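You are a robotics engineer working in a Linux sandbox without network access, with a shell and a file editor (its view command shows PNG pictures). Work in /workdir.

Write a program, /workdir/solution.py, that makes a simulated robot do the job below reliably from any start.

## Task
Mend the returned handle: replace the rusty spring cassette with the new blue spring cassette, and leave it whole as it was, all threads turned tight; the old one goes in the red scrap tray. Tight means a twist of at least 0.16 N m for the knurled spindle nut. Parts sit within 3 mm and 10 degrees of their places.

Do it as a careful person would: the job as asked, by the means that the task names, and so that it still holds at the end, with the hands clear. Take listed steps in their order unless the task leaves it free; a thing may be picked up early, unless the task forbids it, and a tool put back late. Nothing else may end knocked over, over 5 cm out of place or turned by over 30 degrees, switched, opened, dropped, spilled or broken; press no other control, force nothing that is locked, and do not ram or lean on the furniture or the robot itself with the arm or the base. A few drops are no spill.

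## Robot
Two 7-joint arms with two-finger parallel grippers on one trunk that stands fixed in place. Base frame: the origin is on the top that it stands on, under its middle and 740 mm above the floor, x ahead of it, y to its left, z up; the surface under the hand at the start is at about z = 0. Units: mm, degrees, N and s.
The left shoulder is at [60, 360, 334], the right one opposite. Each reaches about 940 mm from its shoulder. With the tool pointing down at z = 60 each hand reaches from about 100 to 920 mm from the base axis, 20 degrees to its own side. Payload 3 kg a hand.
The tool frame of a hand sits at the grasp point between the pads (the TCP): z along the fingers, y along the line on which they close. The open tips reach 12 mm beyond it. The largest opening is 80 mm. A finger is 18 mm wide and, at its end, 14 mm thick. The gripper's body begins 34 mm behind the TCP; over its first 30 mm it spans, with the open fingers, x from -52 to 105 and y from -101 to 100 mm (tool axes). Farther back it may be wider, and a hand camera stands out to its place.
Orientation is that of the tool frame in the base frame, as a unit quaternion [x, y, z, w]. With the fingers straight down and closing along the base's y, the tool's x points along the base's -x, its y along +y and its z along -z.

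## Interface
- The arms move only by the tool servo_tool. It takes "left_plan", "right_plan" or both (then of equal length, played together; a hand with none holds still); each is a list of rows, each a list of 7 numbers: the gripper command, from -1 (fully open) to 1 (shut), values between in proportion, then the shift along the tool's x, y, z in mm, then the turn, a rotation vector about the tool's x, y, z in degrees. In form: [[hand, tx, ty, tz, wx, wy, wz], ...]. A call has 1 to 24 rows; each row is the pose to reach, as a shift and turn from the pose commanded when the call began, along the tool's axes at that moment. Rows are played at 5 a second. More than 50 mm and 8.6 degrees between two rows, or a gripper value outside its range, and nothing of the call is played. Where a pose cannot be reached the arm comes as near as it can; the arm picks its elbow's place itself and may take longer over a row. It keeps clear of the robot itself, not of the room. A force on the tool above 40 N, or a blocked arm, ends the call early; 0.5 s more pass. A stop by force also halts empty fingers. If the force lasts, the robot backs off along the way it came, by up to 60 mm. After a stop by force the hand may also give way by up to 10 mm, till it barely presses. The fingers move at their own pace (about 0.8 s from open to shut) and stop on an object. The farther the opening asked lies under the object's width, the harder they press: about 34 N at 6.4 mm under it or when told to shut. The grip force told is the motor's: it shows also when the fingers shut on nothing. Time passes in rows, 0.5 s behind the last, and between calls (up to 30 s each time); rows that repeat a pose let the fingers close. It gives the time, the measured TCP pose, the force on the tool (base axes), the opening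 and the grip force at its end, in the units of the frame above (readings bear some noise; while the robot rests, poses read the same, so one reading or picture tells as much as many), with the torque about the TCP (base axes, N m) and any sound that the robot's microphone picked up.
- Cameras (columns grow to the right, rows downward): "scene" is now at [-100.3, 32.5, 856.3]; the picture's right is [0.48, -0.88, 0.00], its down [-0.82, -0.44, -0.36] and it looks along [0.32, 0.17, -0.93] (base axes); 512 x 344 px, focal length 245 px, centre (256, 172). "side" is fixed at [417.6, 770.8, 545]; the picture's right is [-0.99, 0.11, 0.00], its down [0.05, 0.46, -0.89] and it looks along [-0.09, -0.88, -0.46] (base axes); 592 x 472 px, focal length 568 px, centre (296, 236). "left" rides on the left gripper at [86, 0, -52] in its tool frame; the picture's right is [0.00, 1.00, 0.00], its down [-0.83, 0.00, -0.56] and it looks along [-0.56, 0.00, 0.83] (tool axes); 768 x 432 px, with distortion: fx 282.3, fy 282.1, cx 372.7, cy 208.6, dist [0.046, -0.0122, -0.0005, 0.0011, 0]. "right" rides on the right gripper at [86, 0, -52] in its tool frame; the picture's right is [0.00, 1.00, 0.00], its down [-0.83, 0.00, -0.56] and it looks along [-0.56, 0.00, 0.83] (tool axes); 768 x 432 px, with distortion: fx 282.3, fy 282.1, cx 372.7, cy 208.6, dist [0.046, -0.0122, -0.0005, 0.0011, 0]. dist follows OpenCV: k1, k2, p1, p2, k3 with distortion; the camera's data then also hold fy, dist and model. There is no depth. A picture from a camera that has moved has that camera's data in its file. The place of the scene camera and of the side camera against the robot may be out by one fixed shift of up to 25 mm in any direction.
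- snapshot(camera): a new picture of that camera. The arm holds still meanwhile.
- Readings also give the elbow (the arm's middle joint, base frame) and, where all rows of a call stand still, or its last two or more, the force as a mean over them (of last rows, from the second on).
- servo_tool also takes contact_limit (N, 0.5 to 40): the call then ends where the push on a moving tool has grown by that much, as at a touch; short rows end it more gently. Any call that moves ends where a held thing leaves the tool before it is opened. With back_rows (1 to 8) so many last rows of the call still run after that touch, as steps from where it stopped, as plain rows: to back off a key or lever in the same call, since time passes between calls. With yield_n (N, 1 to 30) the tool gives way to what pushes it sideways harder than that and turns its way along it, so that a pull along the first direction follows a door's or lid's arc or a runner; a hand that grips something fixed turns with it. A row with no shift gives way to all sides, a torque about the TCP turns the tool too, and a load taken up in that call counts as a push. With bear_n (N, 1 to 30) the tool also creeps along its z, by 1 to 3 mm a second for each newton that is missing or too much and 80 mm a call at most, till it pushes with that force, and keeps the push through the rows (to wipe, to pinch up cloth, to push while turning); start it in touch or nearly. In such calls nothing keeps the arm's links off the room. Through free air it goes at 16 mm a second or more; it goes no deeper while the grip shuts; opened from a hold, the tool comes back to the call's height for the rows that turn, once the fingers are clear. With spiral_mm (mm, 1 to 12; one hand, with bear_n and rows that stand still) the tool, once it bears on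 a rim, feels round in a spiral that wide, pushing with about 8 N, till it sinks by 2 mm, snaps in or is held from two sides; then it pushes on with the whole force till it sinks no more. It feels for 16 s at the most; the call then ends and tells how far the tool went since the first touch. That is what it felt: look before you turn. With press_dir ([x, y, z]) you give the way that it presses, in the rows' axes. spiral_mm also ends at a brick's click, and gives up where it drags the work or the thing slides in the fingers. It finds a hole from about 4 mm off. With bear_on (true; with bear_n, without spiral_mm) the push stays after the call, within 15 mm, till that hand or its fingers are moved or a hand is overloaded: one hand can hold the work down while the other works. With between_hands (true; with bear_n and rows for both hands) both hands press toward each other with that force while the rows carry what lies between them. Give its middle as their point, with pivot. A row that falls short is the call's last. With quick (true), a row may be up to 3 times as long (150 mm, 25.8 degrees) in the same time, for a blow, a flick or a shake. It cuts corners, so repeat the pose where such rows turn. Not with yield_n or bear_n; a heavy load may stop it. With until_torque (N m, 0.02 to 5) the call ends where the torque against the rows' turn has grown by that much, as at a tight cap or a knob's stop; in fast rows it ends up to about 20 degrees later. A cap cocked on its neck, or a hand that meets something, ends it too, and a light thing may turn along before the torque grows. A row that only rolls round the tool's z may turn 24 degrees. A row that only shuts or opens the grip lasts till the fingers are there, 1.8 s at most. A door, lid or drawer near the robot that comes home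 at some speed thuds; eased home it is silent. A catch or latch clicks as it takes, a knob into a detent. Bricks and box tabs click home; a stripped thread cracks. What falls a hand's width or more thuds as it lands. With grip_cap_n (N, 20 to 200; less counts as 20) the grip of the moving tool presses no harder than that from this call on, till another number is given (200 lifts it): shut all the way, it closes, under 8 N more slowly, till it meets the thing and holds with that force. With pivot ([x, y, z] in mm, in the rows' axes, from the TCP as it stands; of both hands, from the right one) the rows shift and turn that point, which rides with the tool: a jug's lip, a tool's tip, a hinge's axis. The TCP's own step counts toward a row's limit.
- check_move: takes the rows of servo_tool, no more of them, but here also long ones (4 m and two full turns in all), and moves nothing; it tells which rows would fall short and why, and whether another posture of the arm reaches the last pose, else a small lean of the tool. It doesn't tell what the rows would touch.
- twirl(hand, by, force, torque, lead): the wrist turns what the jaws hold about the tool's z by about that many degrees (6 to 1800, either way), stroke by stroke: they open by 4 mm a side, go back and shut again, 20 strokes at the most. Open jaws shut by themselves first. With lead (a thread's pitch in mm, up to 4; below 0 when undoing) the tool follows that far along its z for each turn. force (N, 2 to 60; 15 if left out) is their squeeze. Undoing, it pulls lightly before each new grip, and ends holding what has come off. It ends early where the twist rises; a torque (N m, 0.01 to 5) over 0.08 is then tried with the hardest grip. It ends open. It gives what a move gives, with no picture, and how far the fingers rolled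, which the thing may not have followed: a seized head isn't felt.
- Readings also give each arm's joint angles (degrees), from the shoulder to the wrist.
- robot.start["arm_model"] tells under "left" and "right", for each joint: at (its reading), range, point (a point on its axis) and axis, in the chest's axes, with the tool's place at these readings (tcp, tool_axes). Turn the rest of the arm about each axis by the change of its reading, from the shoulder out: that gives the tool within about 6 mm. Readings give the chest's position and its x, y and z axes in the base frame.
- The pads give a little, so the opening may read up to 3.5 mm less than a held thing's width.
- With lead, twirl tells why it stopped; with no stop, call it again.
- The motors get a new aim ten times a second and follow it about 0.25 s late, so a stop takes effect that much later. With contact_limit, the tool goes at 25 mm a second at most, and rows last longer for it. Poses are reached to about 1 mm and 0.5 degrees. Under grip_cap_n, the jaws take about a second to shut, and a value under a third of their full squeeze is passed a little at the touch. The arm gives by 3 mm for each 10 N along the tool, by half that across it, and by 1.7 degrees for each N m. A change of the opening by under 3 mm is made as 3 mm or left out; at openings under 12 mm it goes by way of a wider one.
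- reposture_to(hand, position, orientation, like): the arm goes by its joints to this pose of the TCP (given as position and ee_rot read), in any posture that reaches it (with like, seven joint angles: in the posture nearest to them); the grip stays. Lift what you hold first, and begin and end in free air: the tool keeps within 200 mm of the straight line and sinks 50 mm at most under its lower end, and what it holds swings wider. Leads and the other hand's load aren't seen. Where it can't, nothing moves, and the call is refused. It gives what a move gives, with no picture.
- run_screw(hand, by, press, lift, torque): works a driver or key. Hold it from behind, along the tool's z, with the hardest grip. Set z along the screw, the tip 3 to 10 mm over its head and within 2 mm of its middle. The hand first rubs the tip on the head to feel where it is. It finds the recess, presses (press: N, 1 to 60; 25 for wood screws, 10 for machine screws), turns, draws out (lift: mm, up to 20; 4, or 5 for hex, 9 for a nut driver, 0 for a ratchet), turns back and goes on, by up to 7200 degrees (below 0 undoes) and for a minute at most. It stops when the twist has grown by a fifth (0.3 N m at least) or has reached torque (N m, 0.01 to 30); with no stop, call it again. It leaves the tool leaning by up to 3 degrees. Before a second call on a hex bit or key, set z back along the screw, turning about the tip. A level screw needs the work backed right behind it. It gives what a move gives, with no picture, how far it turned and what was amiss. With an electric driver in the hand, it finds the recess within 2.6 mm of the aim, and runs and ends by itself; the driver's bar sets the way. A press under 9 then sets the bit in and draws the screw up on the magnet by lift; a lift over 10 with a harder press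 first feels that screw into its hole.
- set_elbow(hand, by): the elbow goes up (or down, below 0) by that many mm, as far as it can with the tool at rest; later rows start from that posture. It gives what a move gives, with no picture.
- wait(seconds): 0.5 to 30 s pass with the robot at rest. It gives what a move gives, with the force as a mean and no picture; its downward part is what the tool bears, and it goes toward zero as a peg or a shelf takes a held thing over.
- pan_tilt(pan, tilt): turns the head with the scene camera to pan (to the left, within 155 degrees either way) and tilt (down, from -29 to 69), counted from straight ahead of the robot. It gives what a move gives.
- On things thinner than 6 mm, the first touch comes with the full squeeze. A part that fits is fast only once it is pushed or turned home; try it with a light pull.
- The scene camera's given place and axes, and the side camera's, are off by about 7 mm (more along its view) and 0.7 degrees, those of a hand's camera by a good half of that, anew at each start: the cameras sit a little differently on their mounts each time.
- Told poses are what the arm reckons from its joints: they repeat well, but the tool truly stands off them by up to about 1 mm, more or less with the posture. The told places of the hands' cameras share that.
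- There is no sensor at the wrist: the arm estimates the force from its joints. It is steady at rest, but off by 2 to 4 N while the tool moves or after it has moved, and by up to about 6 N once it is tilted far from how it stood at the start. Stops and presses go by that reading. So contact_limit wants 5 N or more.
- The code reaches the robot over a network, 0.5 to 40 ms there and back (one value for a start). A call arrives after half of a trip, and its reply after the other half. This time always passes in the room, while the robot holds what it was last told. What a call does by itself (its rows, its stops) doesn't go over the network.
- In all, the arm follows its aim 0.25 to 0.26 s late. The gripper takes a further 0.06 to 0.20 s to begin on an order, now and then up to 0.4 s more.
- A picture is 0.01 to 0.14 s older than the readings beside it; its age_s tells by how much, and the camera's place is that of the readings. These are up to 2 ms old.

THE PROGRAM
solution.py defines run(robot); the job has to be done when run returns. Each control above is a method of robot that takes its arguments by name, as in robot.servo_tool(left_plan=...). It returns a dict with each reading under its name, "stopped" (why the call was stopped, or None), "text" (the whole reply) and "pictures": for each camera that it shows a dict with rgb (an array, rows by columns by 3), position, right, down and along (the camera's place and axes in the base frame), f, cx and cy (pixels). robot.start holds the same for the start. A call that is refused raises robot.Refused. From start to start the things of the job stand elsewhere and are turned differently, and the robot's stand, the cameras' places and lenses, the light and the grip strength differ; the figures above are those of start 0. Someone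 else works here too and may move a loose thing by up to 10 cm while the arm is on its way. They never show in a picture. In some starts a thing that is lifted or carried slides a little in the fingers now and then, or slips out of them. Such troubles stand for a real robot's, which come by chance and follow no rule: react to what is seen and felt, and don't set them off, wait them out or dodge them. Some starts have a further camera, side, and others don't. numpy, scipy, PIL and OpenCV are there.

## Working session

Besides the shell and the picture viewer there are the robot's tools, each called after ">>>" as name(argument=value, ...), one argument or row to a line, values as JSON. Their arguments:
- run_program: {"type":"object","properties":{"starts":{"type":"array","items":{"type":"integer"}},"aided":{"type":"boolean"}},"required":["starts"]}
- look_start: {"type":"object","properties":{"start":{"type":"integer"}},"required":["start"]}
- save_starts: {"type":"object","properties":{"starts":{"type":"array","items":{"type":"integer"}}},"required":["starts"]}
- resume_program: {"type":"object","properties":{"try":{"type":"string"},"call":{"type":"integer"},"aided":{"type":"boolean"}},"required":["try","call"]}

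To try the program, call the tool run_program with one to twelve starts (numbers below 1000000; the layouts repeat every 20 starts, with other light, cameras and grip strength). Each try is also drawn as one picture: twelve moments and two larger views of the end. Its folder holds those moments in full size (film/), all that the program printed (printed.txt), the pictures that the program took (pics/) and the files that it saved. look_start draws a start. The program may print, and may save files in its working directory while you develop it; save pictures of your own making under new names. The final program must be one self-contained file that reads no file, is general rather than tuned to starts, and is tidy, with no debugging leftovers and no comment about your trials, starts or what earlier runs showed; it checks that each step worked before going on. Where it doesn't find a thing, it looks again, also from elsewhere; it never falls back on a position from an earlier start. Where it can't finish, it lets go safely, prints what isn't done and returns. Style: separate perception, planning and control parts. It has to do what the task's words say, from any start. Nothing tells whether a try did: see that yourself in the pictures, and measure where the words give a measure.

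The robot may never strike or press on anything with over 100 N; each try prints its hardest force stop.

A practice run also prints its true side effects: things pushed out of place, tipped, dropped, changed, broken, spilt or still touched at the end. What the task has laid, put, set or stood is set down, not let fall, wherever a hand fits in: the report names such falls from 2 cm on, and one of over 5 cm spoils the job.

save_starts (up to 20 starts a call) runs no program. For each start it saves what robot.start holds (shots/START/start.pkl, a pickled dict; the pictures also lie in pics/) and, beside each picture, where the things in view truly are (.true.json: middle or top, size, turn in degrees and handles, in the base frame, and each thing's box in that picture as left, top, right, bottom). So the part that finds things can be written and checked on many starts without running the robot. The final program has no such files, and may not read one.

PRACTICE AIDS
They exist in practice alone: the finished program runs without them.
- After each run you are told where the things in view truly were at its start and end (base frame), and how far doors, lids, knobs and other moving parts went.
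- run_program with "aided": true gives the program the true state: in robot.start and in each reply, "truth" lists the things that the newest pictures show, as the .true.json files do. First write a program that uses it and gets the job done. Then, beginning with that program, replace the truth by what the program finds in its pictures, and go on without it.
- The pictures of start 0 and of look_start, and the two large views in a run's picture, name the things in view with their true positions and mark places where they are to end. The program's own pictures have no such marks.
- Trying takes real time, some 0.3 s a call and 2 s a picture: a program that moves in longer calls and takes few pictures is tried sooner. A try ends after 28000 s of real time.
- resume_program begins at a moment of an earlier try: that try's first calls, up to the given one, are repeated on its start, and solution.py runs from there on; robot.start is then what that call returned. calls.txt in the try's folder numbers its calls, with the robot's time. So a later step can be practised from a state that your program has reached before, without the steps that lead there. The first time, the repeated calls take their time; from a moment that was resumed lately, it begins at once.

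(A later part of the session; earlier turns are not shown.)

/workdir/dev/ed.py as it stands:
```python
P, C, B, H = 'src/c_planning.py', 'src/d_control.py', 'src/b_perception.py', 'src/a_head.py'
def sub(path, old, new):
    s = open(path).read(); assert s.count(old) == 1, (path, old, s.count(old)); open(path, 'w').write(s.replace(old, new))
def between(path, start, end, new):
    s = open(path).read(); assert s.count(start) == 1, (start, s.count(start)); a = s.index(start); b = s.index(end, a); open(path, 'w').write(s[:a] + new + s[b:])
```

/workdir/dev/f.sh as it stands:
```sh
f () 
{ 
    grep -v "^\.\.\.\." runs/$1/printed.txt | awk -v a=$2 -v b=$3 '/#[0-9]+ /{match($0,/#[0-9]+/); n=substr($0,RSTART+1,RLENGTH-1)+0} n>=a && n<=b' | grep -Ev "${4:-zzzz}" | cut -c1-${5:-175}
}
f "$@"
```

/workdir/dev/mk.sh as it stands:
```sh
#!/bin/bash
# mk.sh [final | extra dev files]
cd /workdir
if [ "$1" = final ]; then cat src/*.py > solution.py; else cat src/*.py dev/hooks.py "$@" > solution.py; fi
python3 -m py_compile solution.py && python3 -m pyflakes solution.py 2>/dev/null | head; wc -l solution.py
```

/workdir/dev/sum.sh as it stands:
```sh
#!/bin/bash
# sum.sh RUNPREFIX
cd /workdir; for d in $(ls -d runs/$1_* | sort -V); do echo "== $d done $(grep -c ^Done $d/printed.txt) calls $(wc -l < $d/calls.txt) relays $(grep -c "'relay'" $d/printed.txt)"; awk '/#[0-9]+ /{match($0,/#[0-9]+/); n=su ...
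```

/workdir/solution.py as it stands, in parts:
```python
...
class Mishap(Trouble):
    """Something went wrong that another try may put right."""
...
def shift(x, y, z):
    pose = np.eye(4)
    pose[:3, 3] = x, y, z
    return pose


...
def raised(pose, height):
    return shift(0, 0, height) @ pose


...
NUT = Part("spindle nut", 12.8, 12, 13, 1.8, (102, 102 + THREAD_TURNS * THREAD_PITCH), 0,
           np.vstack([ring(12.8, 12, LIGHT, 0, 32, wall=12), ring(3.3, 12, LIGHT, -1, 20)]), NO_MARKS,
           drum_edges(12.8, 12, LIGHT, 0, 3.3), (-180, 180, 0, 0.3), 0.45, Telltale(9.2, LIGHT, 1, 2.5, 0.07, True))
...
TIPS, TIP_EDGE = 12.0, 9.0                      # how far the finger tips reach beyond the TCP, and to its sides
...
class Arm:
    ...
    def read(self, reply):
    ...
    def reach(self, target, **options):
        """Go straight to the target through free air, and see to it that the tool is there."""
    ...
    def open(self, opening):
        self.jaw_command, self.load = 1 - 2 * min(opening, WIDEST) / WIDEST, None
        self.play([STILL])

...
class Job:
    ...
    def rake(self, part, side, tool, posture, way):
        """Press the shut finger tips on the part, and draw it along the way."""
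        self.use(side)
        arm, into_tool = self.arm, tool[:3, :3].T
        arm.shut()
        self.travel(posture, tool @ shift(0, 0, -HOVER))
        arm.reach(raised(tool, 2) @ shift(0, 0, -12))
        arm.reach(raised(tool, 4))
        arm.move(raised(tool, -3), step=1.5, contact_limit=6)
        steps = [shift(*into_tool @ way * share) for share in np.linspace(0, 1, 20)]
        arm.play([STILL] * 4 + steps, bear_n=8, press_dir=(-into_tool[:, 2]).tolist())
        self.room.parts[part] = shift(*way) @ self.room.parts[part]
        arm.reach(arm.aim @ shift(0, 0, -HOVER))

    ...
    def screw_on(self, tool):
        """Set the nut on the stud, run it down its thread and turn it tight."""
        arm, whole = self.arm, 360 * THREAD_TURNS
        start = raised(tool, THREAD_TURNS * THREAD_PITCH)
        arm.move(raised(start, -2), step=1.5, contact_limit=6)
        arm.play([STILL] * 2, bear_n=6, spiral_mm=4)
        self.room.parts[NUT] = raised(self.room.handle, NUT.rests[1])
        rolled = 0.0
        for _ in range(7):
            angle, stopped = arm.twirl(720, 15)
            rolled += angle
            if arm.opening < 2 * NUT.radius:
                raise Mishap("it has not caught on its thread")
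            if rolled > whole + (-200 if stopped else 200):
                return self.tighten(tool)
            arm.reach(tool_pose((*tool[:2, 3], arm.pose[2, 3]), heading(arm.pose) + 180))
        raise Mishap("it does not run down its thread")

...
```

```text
   #243 725s r repos  (310.3 -658.3 388.3 y-49.8 t0.2) q[-50,-30,0,140,0,70,0] f[-1,0,0] op76.5/0  dq 0
   #244 727s r repos  (348.9 -697.0 389.2 y-48.1 t11.2) q[-20,-23,-30,132,0,68,0] f[-3,1,-2] op76.5/0  dq 0
   #245 728s r repos  (383.2 -741.6 362.5 y-48.4 t14.6) q[8,-16,-58,124,1,67,-1] f[0,1,-1] op76.5/0  dq 2
   #246 730s r repos  (412.3 -786.2 355.0 y-49.9 t10.1) q[39,-10,-89,115,0,65,0] f[-1,-2,0] op76.5/0  dq 1
............................................................................................................................................................................................................................................................................................................................................................................................................................................................................................................................................................................................................................................................................................................................................................................................................................................................................................................................................................................................................................................................................................................................................................................................................................................................................................................................................................................................................................................................................................................................................................

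start 166: the program ran to its end; ended at 653 s after 185 calls; force stops 0; side effects: none; picture: runs/049_start166/film.png
truly, at the start (base frame, mm): blue spring cassette middle [212.0, 18.0, 7.0], turned -126.0 degrees; dust cup middle [300.0, -20.0, 100.0], turned -90.0 degrees; red scrap tray top [290.0, 260.0, 4.0], turned -90.0 degrees; returns carton middle [620.0, 410.0, 65.0], turned -88.0 degrees; red scrap tray middle [290.0, 260.0, 13.0], turned -90.0 degrees; handle leaflet middle [503.0, 8.0, 133.0], turned -81.0 degrees; foam block middle [870.0, 340.0, 130.0]
truly, at the end (base frame, mm): blue spring cassette middle [300.0, -23.0, 87.0], turned -89.0 degrees; dust cup middle [300.0, -20.0, 100.0], turned -75.0 degrees; rusty spring cassette middle [308.0, 259.0, 11.0], turned -1.0 degrees; red scrap tray top [290.0, 260.0, 4.0], turned -90.0 degrees
 t0.2) f[0,0,-1] op55.4/36  
   #176 640s l servo7 contac=8 (299.4 -19.8 109.3 y29.4 t0.2) f[-2,2,-2] op55.4/36 T-0.14 row7 TOUCH 
   #177 642s l servo10 bear_n=30 (300.0 -19.6 108.1 y29.4 t0.2) f[-6,15,32] op55.4/35 heard: snap 
   #178 644s l servo1  (300.0 -19.5 108.0 y29.4 t0.2) f[-2,3,0] op76.3/0  
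   #179 645s l servo4  (299.0 -19.4 171.2 y29.4 t0.2) f[0,2,0] op76.3/0  
   #180 646s l servo1  (300.1 -20.3 183.2 y29.4 t0.1) f[-2,2,-2] op76.3/0  
   #181 look left 
  spindle dust cup (299.5 -19.8 80.0 y-0.5 t0.0) dz 0.0 share 0.72 TRUE [300.0, -20.0, 100.0] y-75.0 t0
Done: press on the dust cup
   #182 647s l servo1  (300.0 -20.1 182.7 y29.4 t0.2) f[-2,2,-2] op76.3/0  
   #183 648s l repos  (300.5 -20.1 260.2 y29.4 t0.2) q[62,-11,-5,143,-1,48,88] f[-1,1,-1] op76.3/0  dq 1
   #184 651s l repos  (564.1 320.4 321.4 y39.1 t7.3) q[48,-10,-45,129,0,57,44] f[0,2,0] op76.3/0 T0.13  dq 3
   #185 653s l repos  (412.1 785.9 355.2 y49.7 t10.0) q[39,-10,-90,115,0,65,0] f[0,2,1] op76.3/0  dq 1
............................................................................................................................................................................................................................................................................................................................................................................................................................................................................................................................................................................................................................................................................................................................................................................................................................................................................................................................................................................................................................................................................................................................................................................................................................................................................................................................................................................................................................................................................................................................................................

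start 167: the program ran to its end; ended at 981 s after 199 calls; force stops 1, the hardest at 42 N; side effects: none; picture: runs/049_start167/film.png
truly, at the start (base frame, mm): blue spring cassette middle [293.0, -276.0, 7.0], turned -120.0 degrees; dust cup middle [300.0, -20.0, 100.0], turned -90.0 degrees; red scrap tray top [290.0, 260.0, 4.0], turned -90.0 degrees; handle leaflet middle [520.0, 1.0, 133.0], turned -94.0 degrees; foam block middle [870.0, 340.0, 130.0]; returns carton middle [620.0, 410.0, 65.0], turned -88.0 degrees; foam block middle [970.0, 340.0, 130.0]; open lock box middle [1000.0, 20.0, 155.0], turned 90.0 degrees
truly, at the end (base frame, mm): blue spring cassette middle [300.0, -22.0, 87.0], turned -89.0 degrees; dust cup middle [300.0, -20.0, 100.0], turned -75.0 degrees; rusty spring cassette middle [308.0, 259.0, 11.0], turned -3.0 degrees; red scrap tray top [290.0, 260.0, 4.0], turned -90.0 degrees; test bin middle [620.0, -500.0, 38.0], turned -93.0 degrees
7 107.8 y15.5 t0.2) f[2,-2,0] op76.0/0 T0.15 stops so far: 1, the hardest at 42 N 
   #193 973s l servo3  (300.5 -19.4 171.6 y15.5 t0.2) f[0,-2,-1] op76.0/0 stops so far: 1, the hardest at 42 N 
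   #194 974s l servo1  (301.5 -20.6 183.1 y15.5 t0.2) f[2,-1,0] op76.0/0 stops so far: 1, the hardest at 42 N 
   #195 look left 
  spindle dust cup (300.2 -19.9 80.0 y0.5 t0.0) dz 0.0 share 0.86 TRUE [300.0, -20.0, 100.0] y-75.0 t0
Done: press on the dust cup
   #196 975s l servo1  (301.4 -20.5 182.8 y15.5 t0.2) f[2,-1,0] op76.0/0 stops so far: 1, the hardest at 42 N 
   #197 976s l repos  (301.8 -20.9 260.6 y15.5 t0.1) q[63,-11,-6,142,-1,49,74] f[1,-3,-2] op76.0/0 T0.20 stops so far: 1, the hardest at 42 N dq 1
   #198 979s l repos  (565.1 321.7 320.9 y32.2 t7.4) q[49,-10,-45,129,0,57,36] f[0,0,1] op76.0/0 stops so far: 1, the hardest at 42 N dq 3
   #199 981s l repos  (411.6 786.4 355.5 y50.0 t10.2) q[39,-10,-89,115,0,65,0] f[2,-1,0] op76.0/0 T0.15 stops so far: 1, the hardest at 42 N dq 1
............................................................................................................................................................................................................................................................................................................................................................................................................................................................................................................................................................................................................................................................................................................................................................................................................................................................................................................................................................................................................................................................................................................................................................................................................................................................................................................................................................................................................................................................................................................................................................

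start 170: the program ran to its end; ended at 776 s after 232 calls; force stops 0; side effects: none; picture: runs/049_start170/film.png
truly, at the start (base frame, mm): blue spring cassette middle [334.0, -247.0, 7.0], turned 85.0 degrees; dust cup middle [200.0, -20.0, 100.0], turned -90.0 degrees; red scrap tray top [190.0, 260.0, 4.0], turned -90.0 degrees; handle leaflet middle [511.0, -78.0, 133.0], turned -90.0 degrees; foam block middle [770.0, 340.0, 130.0]; returns carton middle [520.0, 410.0, 65.0], turned -88.0 degrees; foam block middle [870.0, 340.0, 130.0]; open lock box middle [900.0, 20.0, 155.0], turned 90.0 degrees; test bin middle [520.0, -500.0, 38.0], turned -93.0 degrees
truly, at the end (base frame, mm): blue spring cassette middle [200.0, -22.0, 87.0], turned -90.0 degrees; dust cup middle [200.0, -20.0, 100.0], turned -61.0 degrees; rusty spring cassette middle [202.0, 261.0, 11.0], turned 180.0 degrees; red scrap tray top [190.0, 260.0, 4.0], turned -90.0 degrees
,-2] op76.4/0  
   #224 look left 
  spindle dust cup (199.8 -20.0 80.0 y0.3 t0.0) dz 0.0 share 0.81 TRUE [200.0, -20.0, 100.0] y-61.0 t0
Done: press on the dust cup
   #225 763s l servo1  (199.6 -19.8 183.0 y-164.3 t0.1) f[2,1,-2] op76.4/0  
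   #226 764s l repos  (200.0 -19.9 200.3 y-164.3 t0.1) q[66,-12,4,154,1,38,-96] f[2,0,-2] op76.4/0  dq 0
   #227 766s l repos  (417.0 155.2 260.2 y-92.9 t0.3) q[28,-18,2,149,1,48,-64] f[0,2,-2] op76.4/0  dq 0
   #228 769s l repos  (461.2 429.9 324.2 y-21.6 t0.0) q[-11,-24,1,145,0,59,-32] f[1,2,-1] op76.4/0 T-0.25  dq 1
   #229 770s l repos  (311.1 658.9 388.2 y50.2 t0.1) q[-50,-30,0,140,0,70,0] f[3,0,-1] op76.4/0 T-0.25  dq 0
   #230 772s l repos  (349.1 697.3 389.8 y48.2 t11.6) q[-20,-23,-30,132,0,68,0] f[2,0,-1] op76.4/0  dq 0
   #231 774s l repos  (384.0 741.7 361.9 y48.5 t14.7) q[8,-16,-59,123,1,67,-1] f[2,2,-2] op76.4/0 T-0.15  dq 2
   #232 776s l repos  (412.9 786.5 354.6 y49.9 t9.9) q[40,-10,-90,115,0,65,0] f[1,2,-1] op76.4/0 T-0.17  dq 0
............................................................................................................................................................................................................................................................................................................................................................................................................................................................................................................................................................................................................................................................................................................................................................................................................................................................................................................................................................................................................................................................................................................................................................................................................................................................................................................................................................................................................................................................................................................................................................

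start 172: the program ran to its end; ended at 657 s after 181 calls; force stops 0; side effects: none; picture: runs/049_start172/film.png
truly, at the start (base frame, mm): blue spring cassette middle [396.0, 30.0, 7.0], turned 148.0 degrees; dust cup middle [300.0, -20.0, 100.0], turned -90.0 degrees; red scrap tray top [290.0, 260.0, 4.0], turned -90.0 degrees; returns carton middle [620.0, 410.0, 65.0], turned -88.0 degrees; handle leaflet middle [576.0, -1.0, 133.0], turned -80.0 degrees; red scrap tray middle [290.0, 260.0, 13.0], turned -90.0 degrees; foam block middle [870.0, 340.0, 130.0]
truly, at the end (base frame, mm): blue spring cassette middle [300.0, -22.0, 87.0], turned -89.0 degrees; dust cup middle [300.0, -20.0, 100.0], turned -135.0 degrees; rusty spring cassette middle [317.0, 258.0, 11.0], turned 2.0 degrees; red scrap tray top [290.0, 260.0, 4.0], turned -90.0 degrees
f[0,2,5] op55.9/37  
   #172 645s l servo10 bear_n=30 (301.6 -20.4 107.8 y135.4 t0.2) f[-3,9,30] op55.9/37 heard: snap 
   #173 647s l servo1  (301.5 -20.3 107.7 y135.4 t0.2) f[0,1,1] op75.9/0  
   #174 648s l servo3  (301.8 -19.5 172.1 y135.4 t0.1) f[1,1,0] op75.9/0 T0.13  
   #175 648s l servo1  (301.3 -20.6 182.5 y135.4 t0.1) f[1,0,1] op75.9/0  
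   #176 look left 
  spindle dust cup (301.2 -19.4 80.0 y0.6 t0.0) dz 0.0 share 0.76 TRUE [300.0, -20.0, 100.0] y-135.0 t0
Done: press on the dust cup
   #177 649s l servo1  (301.2 -20.5 182.4 y135.4 t0.1) f[1,0,1] op75.9/0  
   #178 651s l repos  (268.8 30.5 388.2 y135.4 t0.2) q[57,-30,1,140,1,70,-168] f[1,0,0] op75.9/0  dq 1
   #179 653s l repos  (472.0 191.2 390.2 y-135.4 t11.8) q[50,-23,-29,132,1,68,-112] f[0,-1,2] op75.9/0  dq 2
   #180 655s l repos  (546.5 480.7 362.2 y-41.8 t14.3) q[43,-15,-58,123,2,67,-57] f[0,0,2] op75.9/0  dq 3
   #181 657s l repos  (412.9 786.7 355.3 y50.1 t10.0) q[40,-10,-90,115,0,65,0] f[0,-1,1] op75.9/0  dq 0
............................................................................................................................................................................................................................................................................................................................................................................................................................................................................................................................................................................................................................................................................................................................................................................................................................................................................................................................................................................................................................................................................................................................................................................................................................................................................................................................................................................................................................................................................................................................................................

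start 175: the program ran to its end; ended at 734 s after 240 calls; force stops 0; side effects: none; picture: runs/049_start175/film.png
truly, at the start (base frame, mm): blue spring cassette middle [37.0, -111.0, 7.0], turned -15.0 degrees; dust cup middle [250.0, 30.0, 100.0], turned -90.0 degrees; red scrap tray top [240.0, 310.0, 4.0], turned -90.0 degrees; handle leaflet middle [457.0, -33.0, 133.0], turned -101.0 degrees; returns carton middle [570.0, 460.0, 65.0], turned -88.0 degrees; foam block middle [820.0, 390.0, 130.0]; foam block middle [920.0, 390.0, 130.0]; open lock box middle [950.0, 70.0, 155.0], turned 90.0 degrees
truly, at the end (base frame, mm): blue spring cassette middle [250.0, 28.0, 87.0], turned -92.0 degrees; stop cam middle [250.0, 35.0, 98.0], turned -90.0 degrees; knurled spindle nut middle [250.0, 30.0, 108.0], turned 180.0 degrees; dust cup middle [250.0, 30.0, 100.0], turned 102.0 degrees; rusty spring cassette middle [234.0, 311.0, 11.0], turned -4.0 degrees; red scrap tray top [240.0, 310.0, 4.0], turned -90.0 degrees; returns carton middle [570.0, 460.0, 65.0], turned -88.0 degrees
-3,6] op55.1/37 T0.20  
   #231 722s r servo10 bear_n=30 (250.0 29.8 107.9 y90.3 t0.2) f[-5,-10,28] op55.1/37 T0.21 heard: snap 
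   #232 723s r servo1  (250.0 29.8 107.8 y90.3 t0.2) f[0,0,1] op76.0/0 T0.22  
   #233 724s r servo3  (249.8 29.6 173.0 y90.4 t0.3) f[0,0,-1] op76.0/0  
   #234 725s r servo1  (250.1 29.6 182.7 y90.4 t0.4) f[1,0,-2] op76.0/0  
   #235 look right 
  spindle dust cup (249.7 30.2 80.0 y0.3 t0.0) dz 0.0 share 0.73 TRUE [250.0, 30.0, 100.0] y102.0 t0
Done: press on the dust cup
   #236 726s r servo1  (250.1 29.7 182.5 y90.4 t0.4) f[1,0,-2] op76.0/0  
   #237 728s r repos  (231.1 -9.0 387.7 y91.0 t0.0) q[62,-30,2,140,1,70,-28] f[0,0,0] op76.0/0  dq 2
   #238 730s r repos  (457.7 -160.7 390.2 y45.9 t11.5) q[53,-23,-28,132,1,68,-19] f[0,1,-1] op76.0/0  dq 3
   #239 732s r repos  (550.6 -460.8 362.2 y-1.7 t14.3) q[45,-15,-58,123,2,67,-10] f[0,0,0] op76.0/0  dq 3
   #240 734s r repos  (411.7 -786.0 355.1 y-50.0 t10.1) q[39,-10,-89,115,0,65,0] f[0,0,-1] op76.0/0  dq 1
............................................................................................................................................................................................................................................................................................................................................................................................................................................................................................................................................................................................................................................................................................................................................................................................................................................................................................................................................................................................................................................................................................................................................................................................................................................................................................................................................................................................................................................................................................................................................................

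start 177: the program ran to its end; ended at 723 s after 201 calls; force stops 0; side effects: none; picture: runs/049_start177/film.png
truly, at the start (base frame, mm): blue spring cassette middle [115.0, 28.0, 7.0], turned 88.0 degrees; dust cup middle [250.0, -20.0, 100.0], turned -90.0 degrees; red scrap tray top [240.0, 260.0, 4.0], turned -90.0 degrees; handle leaflet middle [499.0, -11.0, 133.0], turned -90.0 degrees; returns carton middle [570.0, 410.0, 65.0], turned -88.0 degrees; foam block middle [820.0, 340.0, 130.0]; foam block middle [920.0, 340.0, 130.0]
truly, at the end (base frame, mm): blue spring cassette middle [250.0, -23.0, 87.0], turned -91.0 degrees; dust cup middle [250.0, -20.0, 100.0], turned 44.0 degrees; rusty spring cassette middle [253.0, 258.0, 11.0], turned -6.0 degrees; red scrap tray top [240.0, 260.0, 4.0], turned -90.0 degrees; test bin middle [570.0, -500.0, 38.0], turned -93.0 degrees
192 712s l servo10 bear_n=30 (249.9 -20.8 107.6 y-59.9 t0.4) f[-2,9,28] op55.5/40 T0.34 heard: snap 
   #193 713s l servo1  (250.0 -20.7 107.6 y-59.9 t0.4) f[-1,-1,2] op76.4/0 T0.40  
   #194 715s l servo4  (248.9 -19.6 172.3 y-59.9 t0.1) f[0,0,0] op76.4/0  
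   #195 715s l servo1  (249.5 -21.0 182.9 y-59.9 t0.5) f[0,0,-1] op76.4/0 T0.18  
   #196 look left 
  spindle dust cup (249.3 -19.6 80.0 y0.2 t0.0) dz 0.0 share 0.75 TRUE [250.0, -20.0, 100.0] y44.0 t0
Done: press on the dust cup
   #197 716s l servo1  (249.6 -21.1 182.7 y-59.9 t0.4) f[0,0,-1] op76.4/0 T0.16  
   #198 718s l repos  (234.6 10.9 388.1 y-59.0 t0.4) q[62,-30,1,140,1,70,4] f[-1,0,0] op76.4/0  dq 1
   #199 720s l repos  (459.0 164.2 389.1 y-24.5 t11.7) q[57,-24,-31,132,0,68,3] f[0,-1,1] op76.4/0 T0.25  dq 1
   #200 721s l repos  (549.4 464.4 362.1 y12.3 t14.6) q[45,-15,-58,123,2,67,0] f[-1,-2,0] op76.4/0 T0.33  dq 3
   #201 723s l repos  (412.9 785.1 355.4 y50.1 t10.1) q[40,-10,-90,115,0,65,0] f[-2,1,0] op76.4/0  dq 0
............................................................................................................................................................................................................................................................................................................................................................................................................................................................................................................................................................................................................................................................................................................................................................................................................................................................................................................................................................................................................................................................................................................................................................................................................................................................................................................................................................................................................................................................................................................................................................

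start 178: the program ran to its end; ended at 856 s after 272 calls; force stops 0; side effects: none; picture: runs/049_start178/film.png
truly, at the start (base frame, mm): blue spring cassette middle [359.0, -122.0, 7.0], turned -111.0 degrees; dust cup middle [250.0, -170.0, 100.0], turned -90.0 degrees; red scrap tray top [240.0, 110.0, 4.0], turned -90.0 degrees; handle leaflet middle [531.0, -184.0, 133.0], turned -96.0 degrees; test bin middle [570.0, -650.0, 38.0], turned -93.0 degrees; foam block middle [820.0, 190.0, 130.0]; returns carton middle [570.0, 260.0, 65.0], turned -88.0 degrees
truly, at the end (base frame, mm): blue spring cassette middle [250.0, -173.0, 87.0], turned -91.0 degrees; dust cup middle [250.0, -170.0, 100.0], turned 179.0 degrees; rusty spring cassette middle [257.0, 109.0, 11.0], turned 2.0 degrees; red scrap tray top [240.0, 110.0, 4.0], turned -90.0 degrees; test bin middle [570.0, -650.0, 38.0], turned -93.0 degrees
ok left 
  spindle dust cup (249.2 -170.4 80.0 y0.5 t0.0) dz 0.0 share 0.72 TRUE [250.0, -170.0, 100.0] y179.0 t0
Done: press on the dust cup
   #265 842s l servo1  (249.3 -168.6 182.2 y121.0 t0.5) f[-2,0,0] op76.2/0 T0.20  
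   #266 845s l repos  (191.5 -7.3 388.0 y120.8 t0.1) q[71,-30,0,140,0,70,-169] f[0,-1,0] op76.2/0 T0.22  dq 0
   #267 847s l repos  (397.1 163.8 387.7 y-142.4 t0.1) q[30,-30,0,140,0,70,-112] f[-2,-1,0] op76.2/0  dq 0
   #268 849s l repos  (443.9 427.4 387.8 y-46.4 t0.1) q[-10,-30,0,140,0,70,-56] f[-1,-2,-1] op76.2/0 T0.26  dq 0
   #269 851s l repos  (310.3 660.0 388.2 y49.9 t0.2) q[-50,-30,-1,140,0,70,0] f[-1,-2,1] op76.2/0 T0.22  dq 1
   #270 853s l repos  (349.2 698.0 389.9 y48.1 t11.4) q[-20,-23,-30,132,0,69,0] f[-3,-1,1] op76.2/0 T0.14  dq 0
   #271 854s l repos  (383.0 742.6 362.0 y48.4 t14.4) q[8,-16,-58,123,1,67,-1] f[-2,-1,0] op76.2/0 T0.20  dq 2
   #272 856s l repos  (412.7 786.4 355.1 y49.9 t10.1) q[40,-10,-90,115,0,65,0] f[-2,-2,0] op76.2/0 T0.18  dq 0
............................................................................................................................................................................................................................................................................................................................................................................................................................................................................................................................................................................................................................................................................................................................................................................................................................................................................................................................................................................................................................................................................................................................................................................................................................................................................................................................................................................................................................................................................................................................................................

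start 179: the program ran to its end; ended at 684 s after 212 calls; force stops 0; side effects: none; picture: runs/049_start179/film.png
truly, at the start (base frame, mm): blue spring cassette middle [182.0, -147.0, 7.0], turned 120.0 degrees; dust cup middle [300.0, 30.0, 100.0], turned -90.0 degrees; red scrap tray top [290.0, 310.0, 4.0], turned -90.0 degrees; handle leaflet middle [501.0, -48.0, 133.0], turned -103.0 degrees; test bin middle [620.0, -450.0, 38.0], turned -93.0 degrees; returns carton middle [620.0, 460.0, 65.0], turned -88.0 degrees; red scrap tray middle [290.0, 310.0, 13.0], turned -90.0 degrees; open lock box middle [1000.0, 70.0, 155.0], turned 90.0 degrees
truly, at the end (base frame, mm): blue spring cassette middle [300.0, 27.0, 87.0], turned -90.0 degrees; knurled spindle nut middle [300.0, 30.0, 108.0], turned -160.0 degrees; dust cup middle [300.0, 30.0, 100.0], turned -75.0 degrees; rusty spring cassette middle [292.0, 310.0, 11.0], turned -27.0 degrees; red scrap tray top [290.0, 310.0, 4.0], turned -90.0 degrees
o24 contac=8 (300.5 30.6 120.7 y15.2 t0.4) f[1,0,2] op55.9/30  
   #203 671s r servo7 contac=8 (300.3 30.3 109.6 y15.2 t0.3) f[0,-1,6] op55.9/30  
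   #204 673s r servo10 bear_n=30 (300.2 30.1 108.5 y15.2 t0.1) f[-6,-13,31] op55.9/30 heard: snap 
   #205 675s r servo1  (300.2 30.0 108.5 y15.2 t0.1) f[2,1,1] op76.0/0  
   #206 676s r servo4  (300.0 30.3 173.0 y15.2 t0.1) f[0,1,0] op76.0/0  
   #207 677s r servo1  (299.9 30.4 183.7 y15.2 t0.1) f[1,0,0] op76.0/0  
   #208 look right 
  spindle dust cup (300.7 30.2 80.0 y0.3 t0.0) dz 0.0 share 0.68 TRUE [300.0, 30.0, 100.0] y-75.0 t0
Done: press on the dust cup
   #209 678s r servo1  (301.0 30.4 183.2 y15.2 t0.0) f[0,0,1] op76.0/0  
   #210 680s r repos  (301.3 30.7 329.9 y15.2 t0.2) q[62,-15,-3,136,-1,59,44] f[0,0,1] op76.0/0  dq 2
   #211 682s r repos  (565.3 -321.6 354.0 y-16.6 t8.5) q[48,-12,-44,125,0,62,21] f[-1,1,1] op76.0/0  dq 4
   #212 684s r repos  (412.4 -786.6 354.9 y-50.3 t9.9) q[40,-10,-90,115,0,65,0] f[0,1,2] op76.0/0  dq 0
............................................................................................................................................................................................................................................................................................................................................................................................................................................................................................................................................................................................................................................................................................................................................................................................................................................................................................................................................................................................................................................................................................................................................................................................................................................................................................................................................................................................................................................................................................................................................................
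```

```bash
cd /workdir; dev/sum.sh 049 | grep -v " look "; grep -n -m1 -B12 -A22 "passed its limit" runs/049_start167/printed.txt | cut -c1-210
```

```text
== runs/049_start160 done 9 calls 322 relays 2
   #60 The spindle nut: it has slipped out of the fingers.
== runs/049_start161 done 9 calls 176 relays 0
== runs/049_start162 done 9 calls 212 relays 1
   #111 The blue: it has slipped out of the fingers.
== runs/049_start165 done 9 calls 246 relays 2
   #85    REFUSED reposture_to right [172. 297. 233.] [ 63.  30.  22.  92. -15.  64. -98.] it found no way there; nothing moved
   #89 The blue: the hand fell short of its place.
   #145 The blue: the jaws did not close on it.
== runs/049_start166 done 9 calls 185 relays 1
== runs/049_start167 done 9 calls 199 relays 0
   #136 The spindle nut: it has not caught on its thread.
== runs/049_start170 done 9 calls 232 relays 1
== runs/049_start172 done 9 calls 181 relays 1
== runs/049_start175 done 9 calls 240 relays 1
   #27 The dust cup: it has slipped out of the fingers.
== runs/049_start177 done 9 calls 201 relays 1
== runs/049_start178 done 9 calls 272 relays 2
   #147 The spindle nut: it has slipped out of the fingers.
== runs/049_start179 done 9 calls 212 relays 1
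164-   #124 370s l servo1  (301.0 31.6 168.3 y-89.4 t0.3) f[0,-2,0] op46.7/0 T0.21  
165-   #125 371s l servo2  (301.5 31.0 133.4 y-89.4 t0.3) f[1,0,1] op46.7/0  
166-   #126 373s l servo9 contac=10 (302.1 31.3 93.5 y-89.4 t0.3) f[1,0,2] op46.7/0 T0.13  
167-   #127 375s l servo3 grip_c=40 (302.1 31.2 93.5 y-89.4 t0.3) f[2,0,2] op24.6/31 T0.13  
168-   #128 377s l servo8  (301.9 31.5 140.2 y-89.4 t0.3) f[1,-1,-2] op24.6/31  
169-   #129 378s l repos  (300.1 -20.5 140.5 y-89.4 t0.2) q[55,4,3,147,0,29,-32] f[0,2,1] op24.6/31 T0.23  dq 3
170-   #130 382s l servo14 contac=6 (300.3 -20.4 121.5 y-89.4 t0.3) f[1,2,1] op24.6/31 T0.15 row14 TOUCH 
171-   #131 386s l servo2 bear_n=6 spiral=4 (300.3 -20.4 121.5 y-90.0 t0.9) f[2,-1,2] op24.6/31 T0.15 the left: [0.0, 0.1, 0.0] | row2 SANK 
172-   #132 443s l twirl by=720 force=15 lead=1 (300.3 -19.5 118.1 y-90.7 t0.9) q[36,8,20,148,-7,24,-28] f[-1,0,0] op38.9/0 fingers rolled: 720.0 | strokes: 7 
173-   #133 445s l servo1  (300.3 -19.5 118.0 y-90.5 t0.3) f[0,2,0] op24.6/31  
174-   #134 485s l twirl by=720 force=15 lead=1 (300.4 -20.4 116.0 y89.2 t0.3) q[-9,18,62,145,-34,30,-188] f[1,0,1] op38.9/0 fingers rolled: 720.0 | strokes: 5 
175-   #135 486s l servo1  (300.5 -20.4 116.0 y89.2 t0.3) f[1,-1,1] op24.6/31  
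176:   #136 530s l twirl by=720 force=15 lead=1 (300.8 -19.5 115.4 y-112.2 t0.5) q[17,10,38,147,-14,26,-45] f[1,0,3] op24.8/19 stops so far: 1, the hardest at 42 N | stopped: the force on the tool passed its li
177-The spindle nut: it has not caught on its thread. Trying again.
178-   #137 531s l servo1  (300.7 -19.4 114.2 y-112.2 t0.5) f[2,-1,0] op45.8/0 stops so far: 1, the hardest at 42 N 
179-   #138 532s l servo3  (300.7 -20.1 190.1 y-112.2 t0.5) f[0,-1,-2] op45.8/0 stops so far: 1, the hardest at 42 N 
180-   #139 534s l repos  (289.5 -55.3 230.2 y-104.8 t15.2) q[39,4,23,128,-4,64,-40] f[0,0,0] op45.8/0 stops so far: 1, the hardest at 42 N dq 2
181-   #140 535s l repos  (299.8 -62.0 279.6 y-90.3 t33.8) q[66,11,0,110,-13,90,-21] f[0,-1,0] op45.8/0 T0.23 stops so far: 1, the hardest at 42 N dq 2
182-   #141 look left 
183-   #142 537s l repos  (290.3 17.7 279.7 y-74.9 t9.8) q[60,-14,-3,141,-4,63,-15] f[1,-3,-1] op45.8/0 stops so far: 1, the hardest at 42 N dq 2
184-   #143 look left 
185-  spindle spindle n (300.3 -19.7 102.0 y0.5 t0.0) dz 0.0 share 1.00 TRUE [300.0, -20.0, 108.0] y-7.0 t0
186-  spindle spindle n (300.3 -19.7 102.0 y0.5 t0.0) dz 0.0 share 0.90 TRUE [300.0, -20.0, 108.0] y-7.0 t0
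187-  leg spindle n ('left', '(300.3 -19.7 115.8 y0.5 t0.0)', 'aside 0', 'direct', 'cost 0.0') 0.1s
188-   #144 540s l repos  (300.5 -19.5 190.5 y0.7 t0.1) q[54,-3,4,146,0,37,58] f[1,-2,1] op45.8/0 stops so far: 1, the hardest at 42 N dq 4
189-   #145 look left 
190-  spindle spindle n (300.3 -19.7 102.0 y0.5 t0.0) dz 0.0 share 0.91 TRUE [300.0, -20.0, 108.0] y-7.0 t0
191-   #146 540s l servo1  (300.4 -19.5 190.7 y0.6 t0.1) f[0,-2,1] op45.8/0 stops so far: 1, the hardest at 42 N 
192-   #147 541s l servo2  (300.5 -19.6 155.9 y0.6 t0.2) f[1,-1,0] op45.8/0 T0.23 stops so far: 1, the hardest at 42 N 
193-   #148 544s l servo9 contac=10 (300.4 -19.9 116.2 y0.6 t0.1) f[0,-2,0] op45.8/0 T0.22 stops so far: 1, the hardest at 42 N 
194-   #149 545s l servo3 grip_c=40 (300.4 -20.0 115.4 y0.6 t0.2) f[0,-1,1] op24.8/31 T0.27 stops so far: 1, the hardest at 42 N 
195-   #150 618s l twirl by=-800 force=40 lead=-1 (300.3 -19.7 118.0 y-99.7 t0.9) q[29,8,27,148,-8,24,-36] f[0,-1,-1] op38.7/0 T0.19 stops so far: 1, the hardest at 42 N | fingers rolled: -800.0 | strokes: 6 
196-   #151 683s l twirl by=-800 force=40 lead=-1 (300.1 -19.8 120.0 y-19.2 t1.3) q[36,7,21,148,-8,24,45] f[0,0,-1] op38.6/0 stops so far: 1, the hardest at 42 N | fingers rolled: -800.0 | strokes: 6 
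197-   #152 715s l twirl by=-800 force=40 lead=-1 (300.2 -20.2 125.7 y40.8 t0.9) q[41,6,16,147,-6,26,103] f[0,0,-1] op24.6/31 T0.20 stops so far: 1, the hardest at 42 N | fingers rolled: -420.0 | strokes: 3 | s
198-   #153 716s l servo3 grip_c=40 (300.2 -20.2 125.7 y40.8 t0.9) f[0,0,-1] op24.6/31 T0.18 stops so far: 1, the hardest at 42 N 
```

```bash
cd /workdir; grep -H -B1 "not caught on" runs/*/printed.txt | grep twirl | sed 's/runs.//; s/printed.txt//' | cut -c1-330; echo; grep -h "twirl by=720" runs/0[34]*/printed.txt | sed 's/.*op[0-9.]*\/[0-9]* //; s/T-\?[0-9.]* //; s/stops so far[^|]*| //; s/-\?[0-9.]\+/N/g' | sort | uniq -c | sort -rn | cut -c1-220; grep -h "twirl by=720" runs/0[34]*/printed.txt | grep -c "passed its"; dev/f.sh 049_start167 153 175 "look|repos" 230 | head -30
```

```text
049_start167/-   #136 530s l twirl by=720 force=15 lead=1 (300.8 -19.5 115.4 y-112.2 t0.5) q[17,10,38,147,-14,26,-45] f[1,0,3] op24.8/19 stops so far: 1, the hardest at 42 N | stopped: the force on the tool passed its limit at 42 N (the readings are from after the stop) | fingers rolled: 560.0 | strokes: 4 

    229 fingers rolled: N | strokes: N 
     69 fingers rolled: N | strokes: N | stopped: it turns too hard, or the strokes slip, at about N N m 
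      1 stopped: the force on the tool passed its limit at N N (the readings are from after the stop) | fingers rolled: N | strokes: N 
      1 fingers rolled: N | strokes: N | stopped: the grip shut on nothing 
1
   #153 716s l servo3 grip_c=40 (300.2 -20.2 125.7 y40.8 t0.9) f[0,0,-1] op24.6/31 T0.18 stops so far: 1, the hardest at 42 N 
   #154 717s l servo3  (300.0 -20.2 140.6 y40.8 t0.9) f[2,0,-2] op24.6/31 stops so far: 1, the hardest at 42 N 
   #155 722s l servo19  (299.8 -20.6 140.6 y-105.7 t1.1) f[0,1,1] op24.6/31 stops so far: 1, the hardest at 42 N 
   #157 726s l servo14 contac=6 (300.5 -19.7 120.7 y-109.2 t0.8) f[1,-2,1] op24.6/31 T0.15 stops so far: 1, the hardest at 42 N | row14 TOUCH 
   #158 730s l servo2 bear_n=6 spiral=4 (300.5 -19.7 120.7 y-109.1 t1.0) f[2,-2,1] op24.6/31 T0.16 the left: [0.0, 0.0, 0.0] | stops so far: 1, the hardest at 42 N | row2 SANK 
   #159 780s l twirl by=720 force=15 lead=1 (300.5 -19.8 118.6 y-109.8 t1.4) q[34,8,23,148,-4,24,-50] f[1,1,1] op38.7/0 T0.16 stops so far: 1, the hardest at 42 N | fingers rolled: 720.0 | strokes: 6 
   #160 782s l servo1  (300.5 -19.7 118.6 y-109.8 t0.4) f[-2,-2,-1] op24.6/30 stops so far: 1, the hardest at 42 N 
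   #161 823s l twirl by=720 force=15 lead=1 (300.2 -19.6 116.6 y69.9 t0.6) q[-13,22,66,145,-40,33,-204] f[1,-2,0] op38.7/0 stops so far: 1, the hardest at 42 N | fingers rolled: 720.0 | strokes: 5 
   #162 824s l servo1  (300.3 -19.5 116.6 y69.9 t0.4) f[0,-1,1] op24.6/31 T0.16 stops so far: 1, the hardest at 42 N 
   #163 874s l twirl by=720 force=15 lead=1 (300.6 -20.0 116.0 y69.5 t0.6) q[-18,27,70,144,-47,35,-200] f[1,-2,-1] op39.4/0 stops so far: 1, the hardest at 42 N | fingers rolled: 720.0 | strokes: 5 
   #164 876s l servo1  (300.6 -20.0 115.9 y69.4 t0.2) f[3,-5,0] op25.1/31 stops so far: 1, the hardest at 42 N 
   #165 930s l twirl by=720 force=15 lead=1 (300.8 -19.5 116.3 y-117.6 t0.6) q[15,10,40,147,-16,26,-48] f[0,0,-1] op39.7/0 stops so far: 1, the hardest at 42 N | fingers rolled: 188.0 | strokes: 7 | stopped: it turns too hard, or 
   #166 931s l servo1  (300.8 -19.5 116.3 y-117.6 t0.6) f[0,0,-1] op35.5/0 stops so far: 1, the hardest at 42 N 
   #167 933s l servo5  (300.5 -19.3 115.3 y-84.6 t0.1) f[1,-2,0] op35.5/0 stops so far: 1, the hardest at 42 N 
   #168 934s l servo3 grip_c=40 (300.3 -19.3 115.2 y-84.7 t0.1) f[1,-2,1] op24.6/31 T0.13 stops so far: 1, the hardest at 42 N 
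   #169 935s l servo6 until_=0.25 (300.4 -19.3 115.2 y-90.4 t0.1) f[1,-4,1] op24.6/31 stops so far: 1, the hardest at 42 N | row3 the torque grew by the amount asked 
   #170 936s l servo1  (300.4 -19.2 115.2 y-90.4 t0.1) f[1,-2,2] op35.5/0 T0.19 stops so far: 1, the hardest at 42 N 
   #171 937s l servo1  (300.4 -19.2 115.1 y-84.6 t0.2) f[0,-2,0] op35.5/0 T0.16 stops so far: 1, the hardest at 42 N 
   #172 938s l servo3 grip_c=40 (300.3 -19.2 115.0 y-84.5 t0.2) f[-1,-2,0] op24.6/31 stops so far: 1, the hardest at 42 N 
   #173 939s l servo6 until_=0.25 (300.5 -19.2 115.0 y-96.6 t0.2) f[0,0,0] op24.6/31 stops so far: 1, the hardest at 42 N | row3 the torque grew by the amount asked 
   #174 940s l servo3  (301.0 -19.0 115.1 y-120.0 t0.1) f[4,-1,0] op24.8/31 stops so far: 1, the hardest at 42 N 
   #175 941s l servo1  (300.9 -19.0 115.0 y-120.2 t0.1) f[3,-1,-1] op45.8/0 stops so far: 1, the hardest at 42 N 
```

```bash
cd /workdir; cat > /tmp/e.py <<'EOF'
exec(open('dev/ed.py').read())
sub(C, '''            if arm.opening < 2 * NUT.radius:
                raise Mishap("it has not caught on its thread")''', '''            if arm.opening < NUT.radius:
                raise Mishap("it has not caught on its thread")''')
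sub(C, "arm.reach(raised(tool, 2) @ shift(0, 0, -12))", "arm.reach(raised(tool, 2) @ shift(0, 0, -TIPS))")
EOF
python3 /tmp/e.py; dev/mk.sh final; python3 dev/unused.py; awk 'length>120' solution.py | wc -l; grep -nE "open\(|pickle|truth|import " solution.py | grep -v "\.open(\|def open"; grep -niE "#.*(trial|start [0-9]|run [0-9]|debug|todo)" solution.py; rm -rf bak/src_050; cp -r src bak/src_050; cp solution.py bak/solution_050.py; md5sum solution.py
```

```text
2019 solution.py
arg tray _part
nodoc __init__ 16
nodoc scores 9
nodoc __init__ 9
0
7:import contextlib
8:import itertools
9:from dataclasses import dataclass
11:import cv2
12:import numpy as np
13:from scipy.ndimage import gaussian_filter1d
14:from scipy.optimize import least_squares
15:from scipy.spatial.transform import Rotation
02a934c78709584a3f57093bf2ce0b8a  solution.py
```

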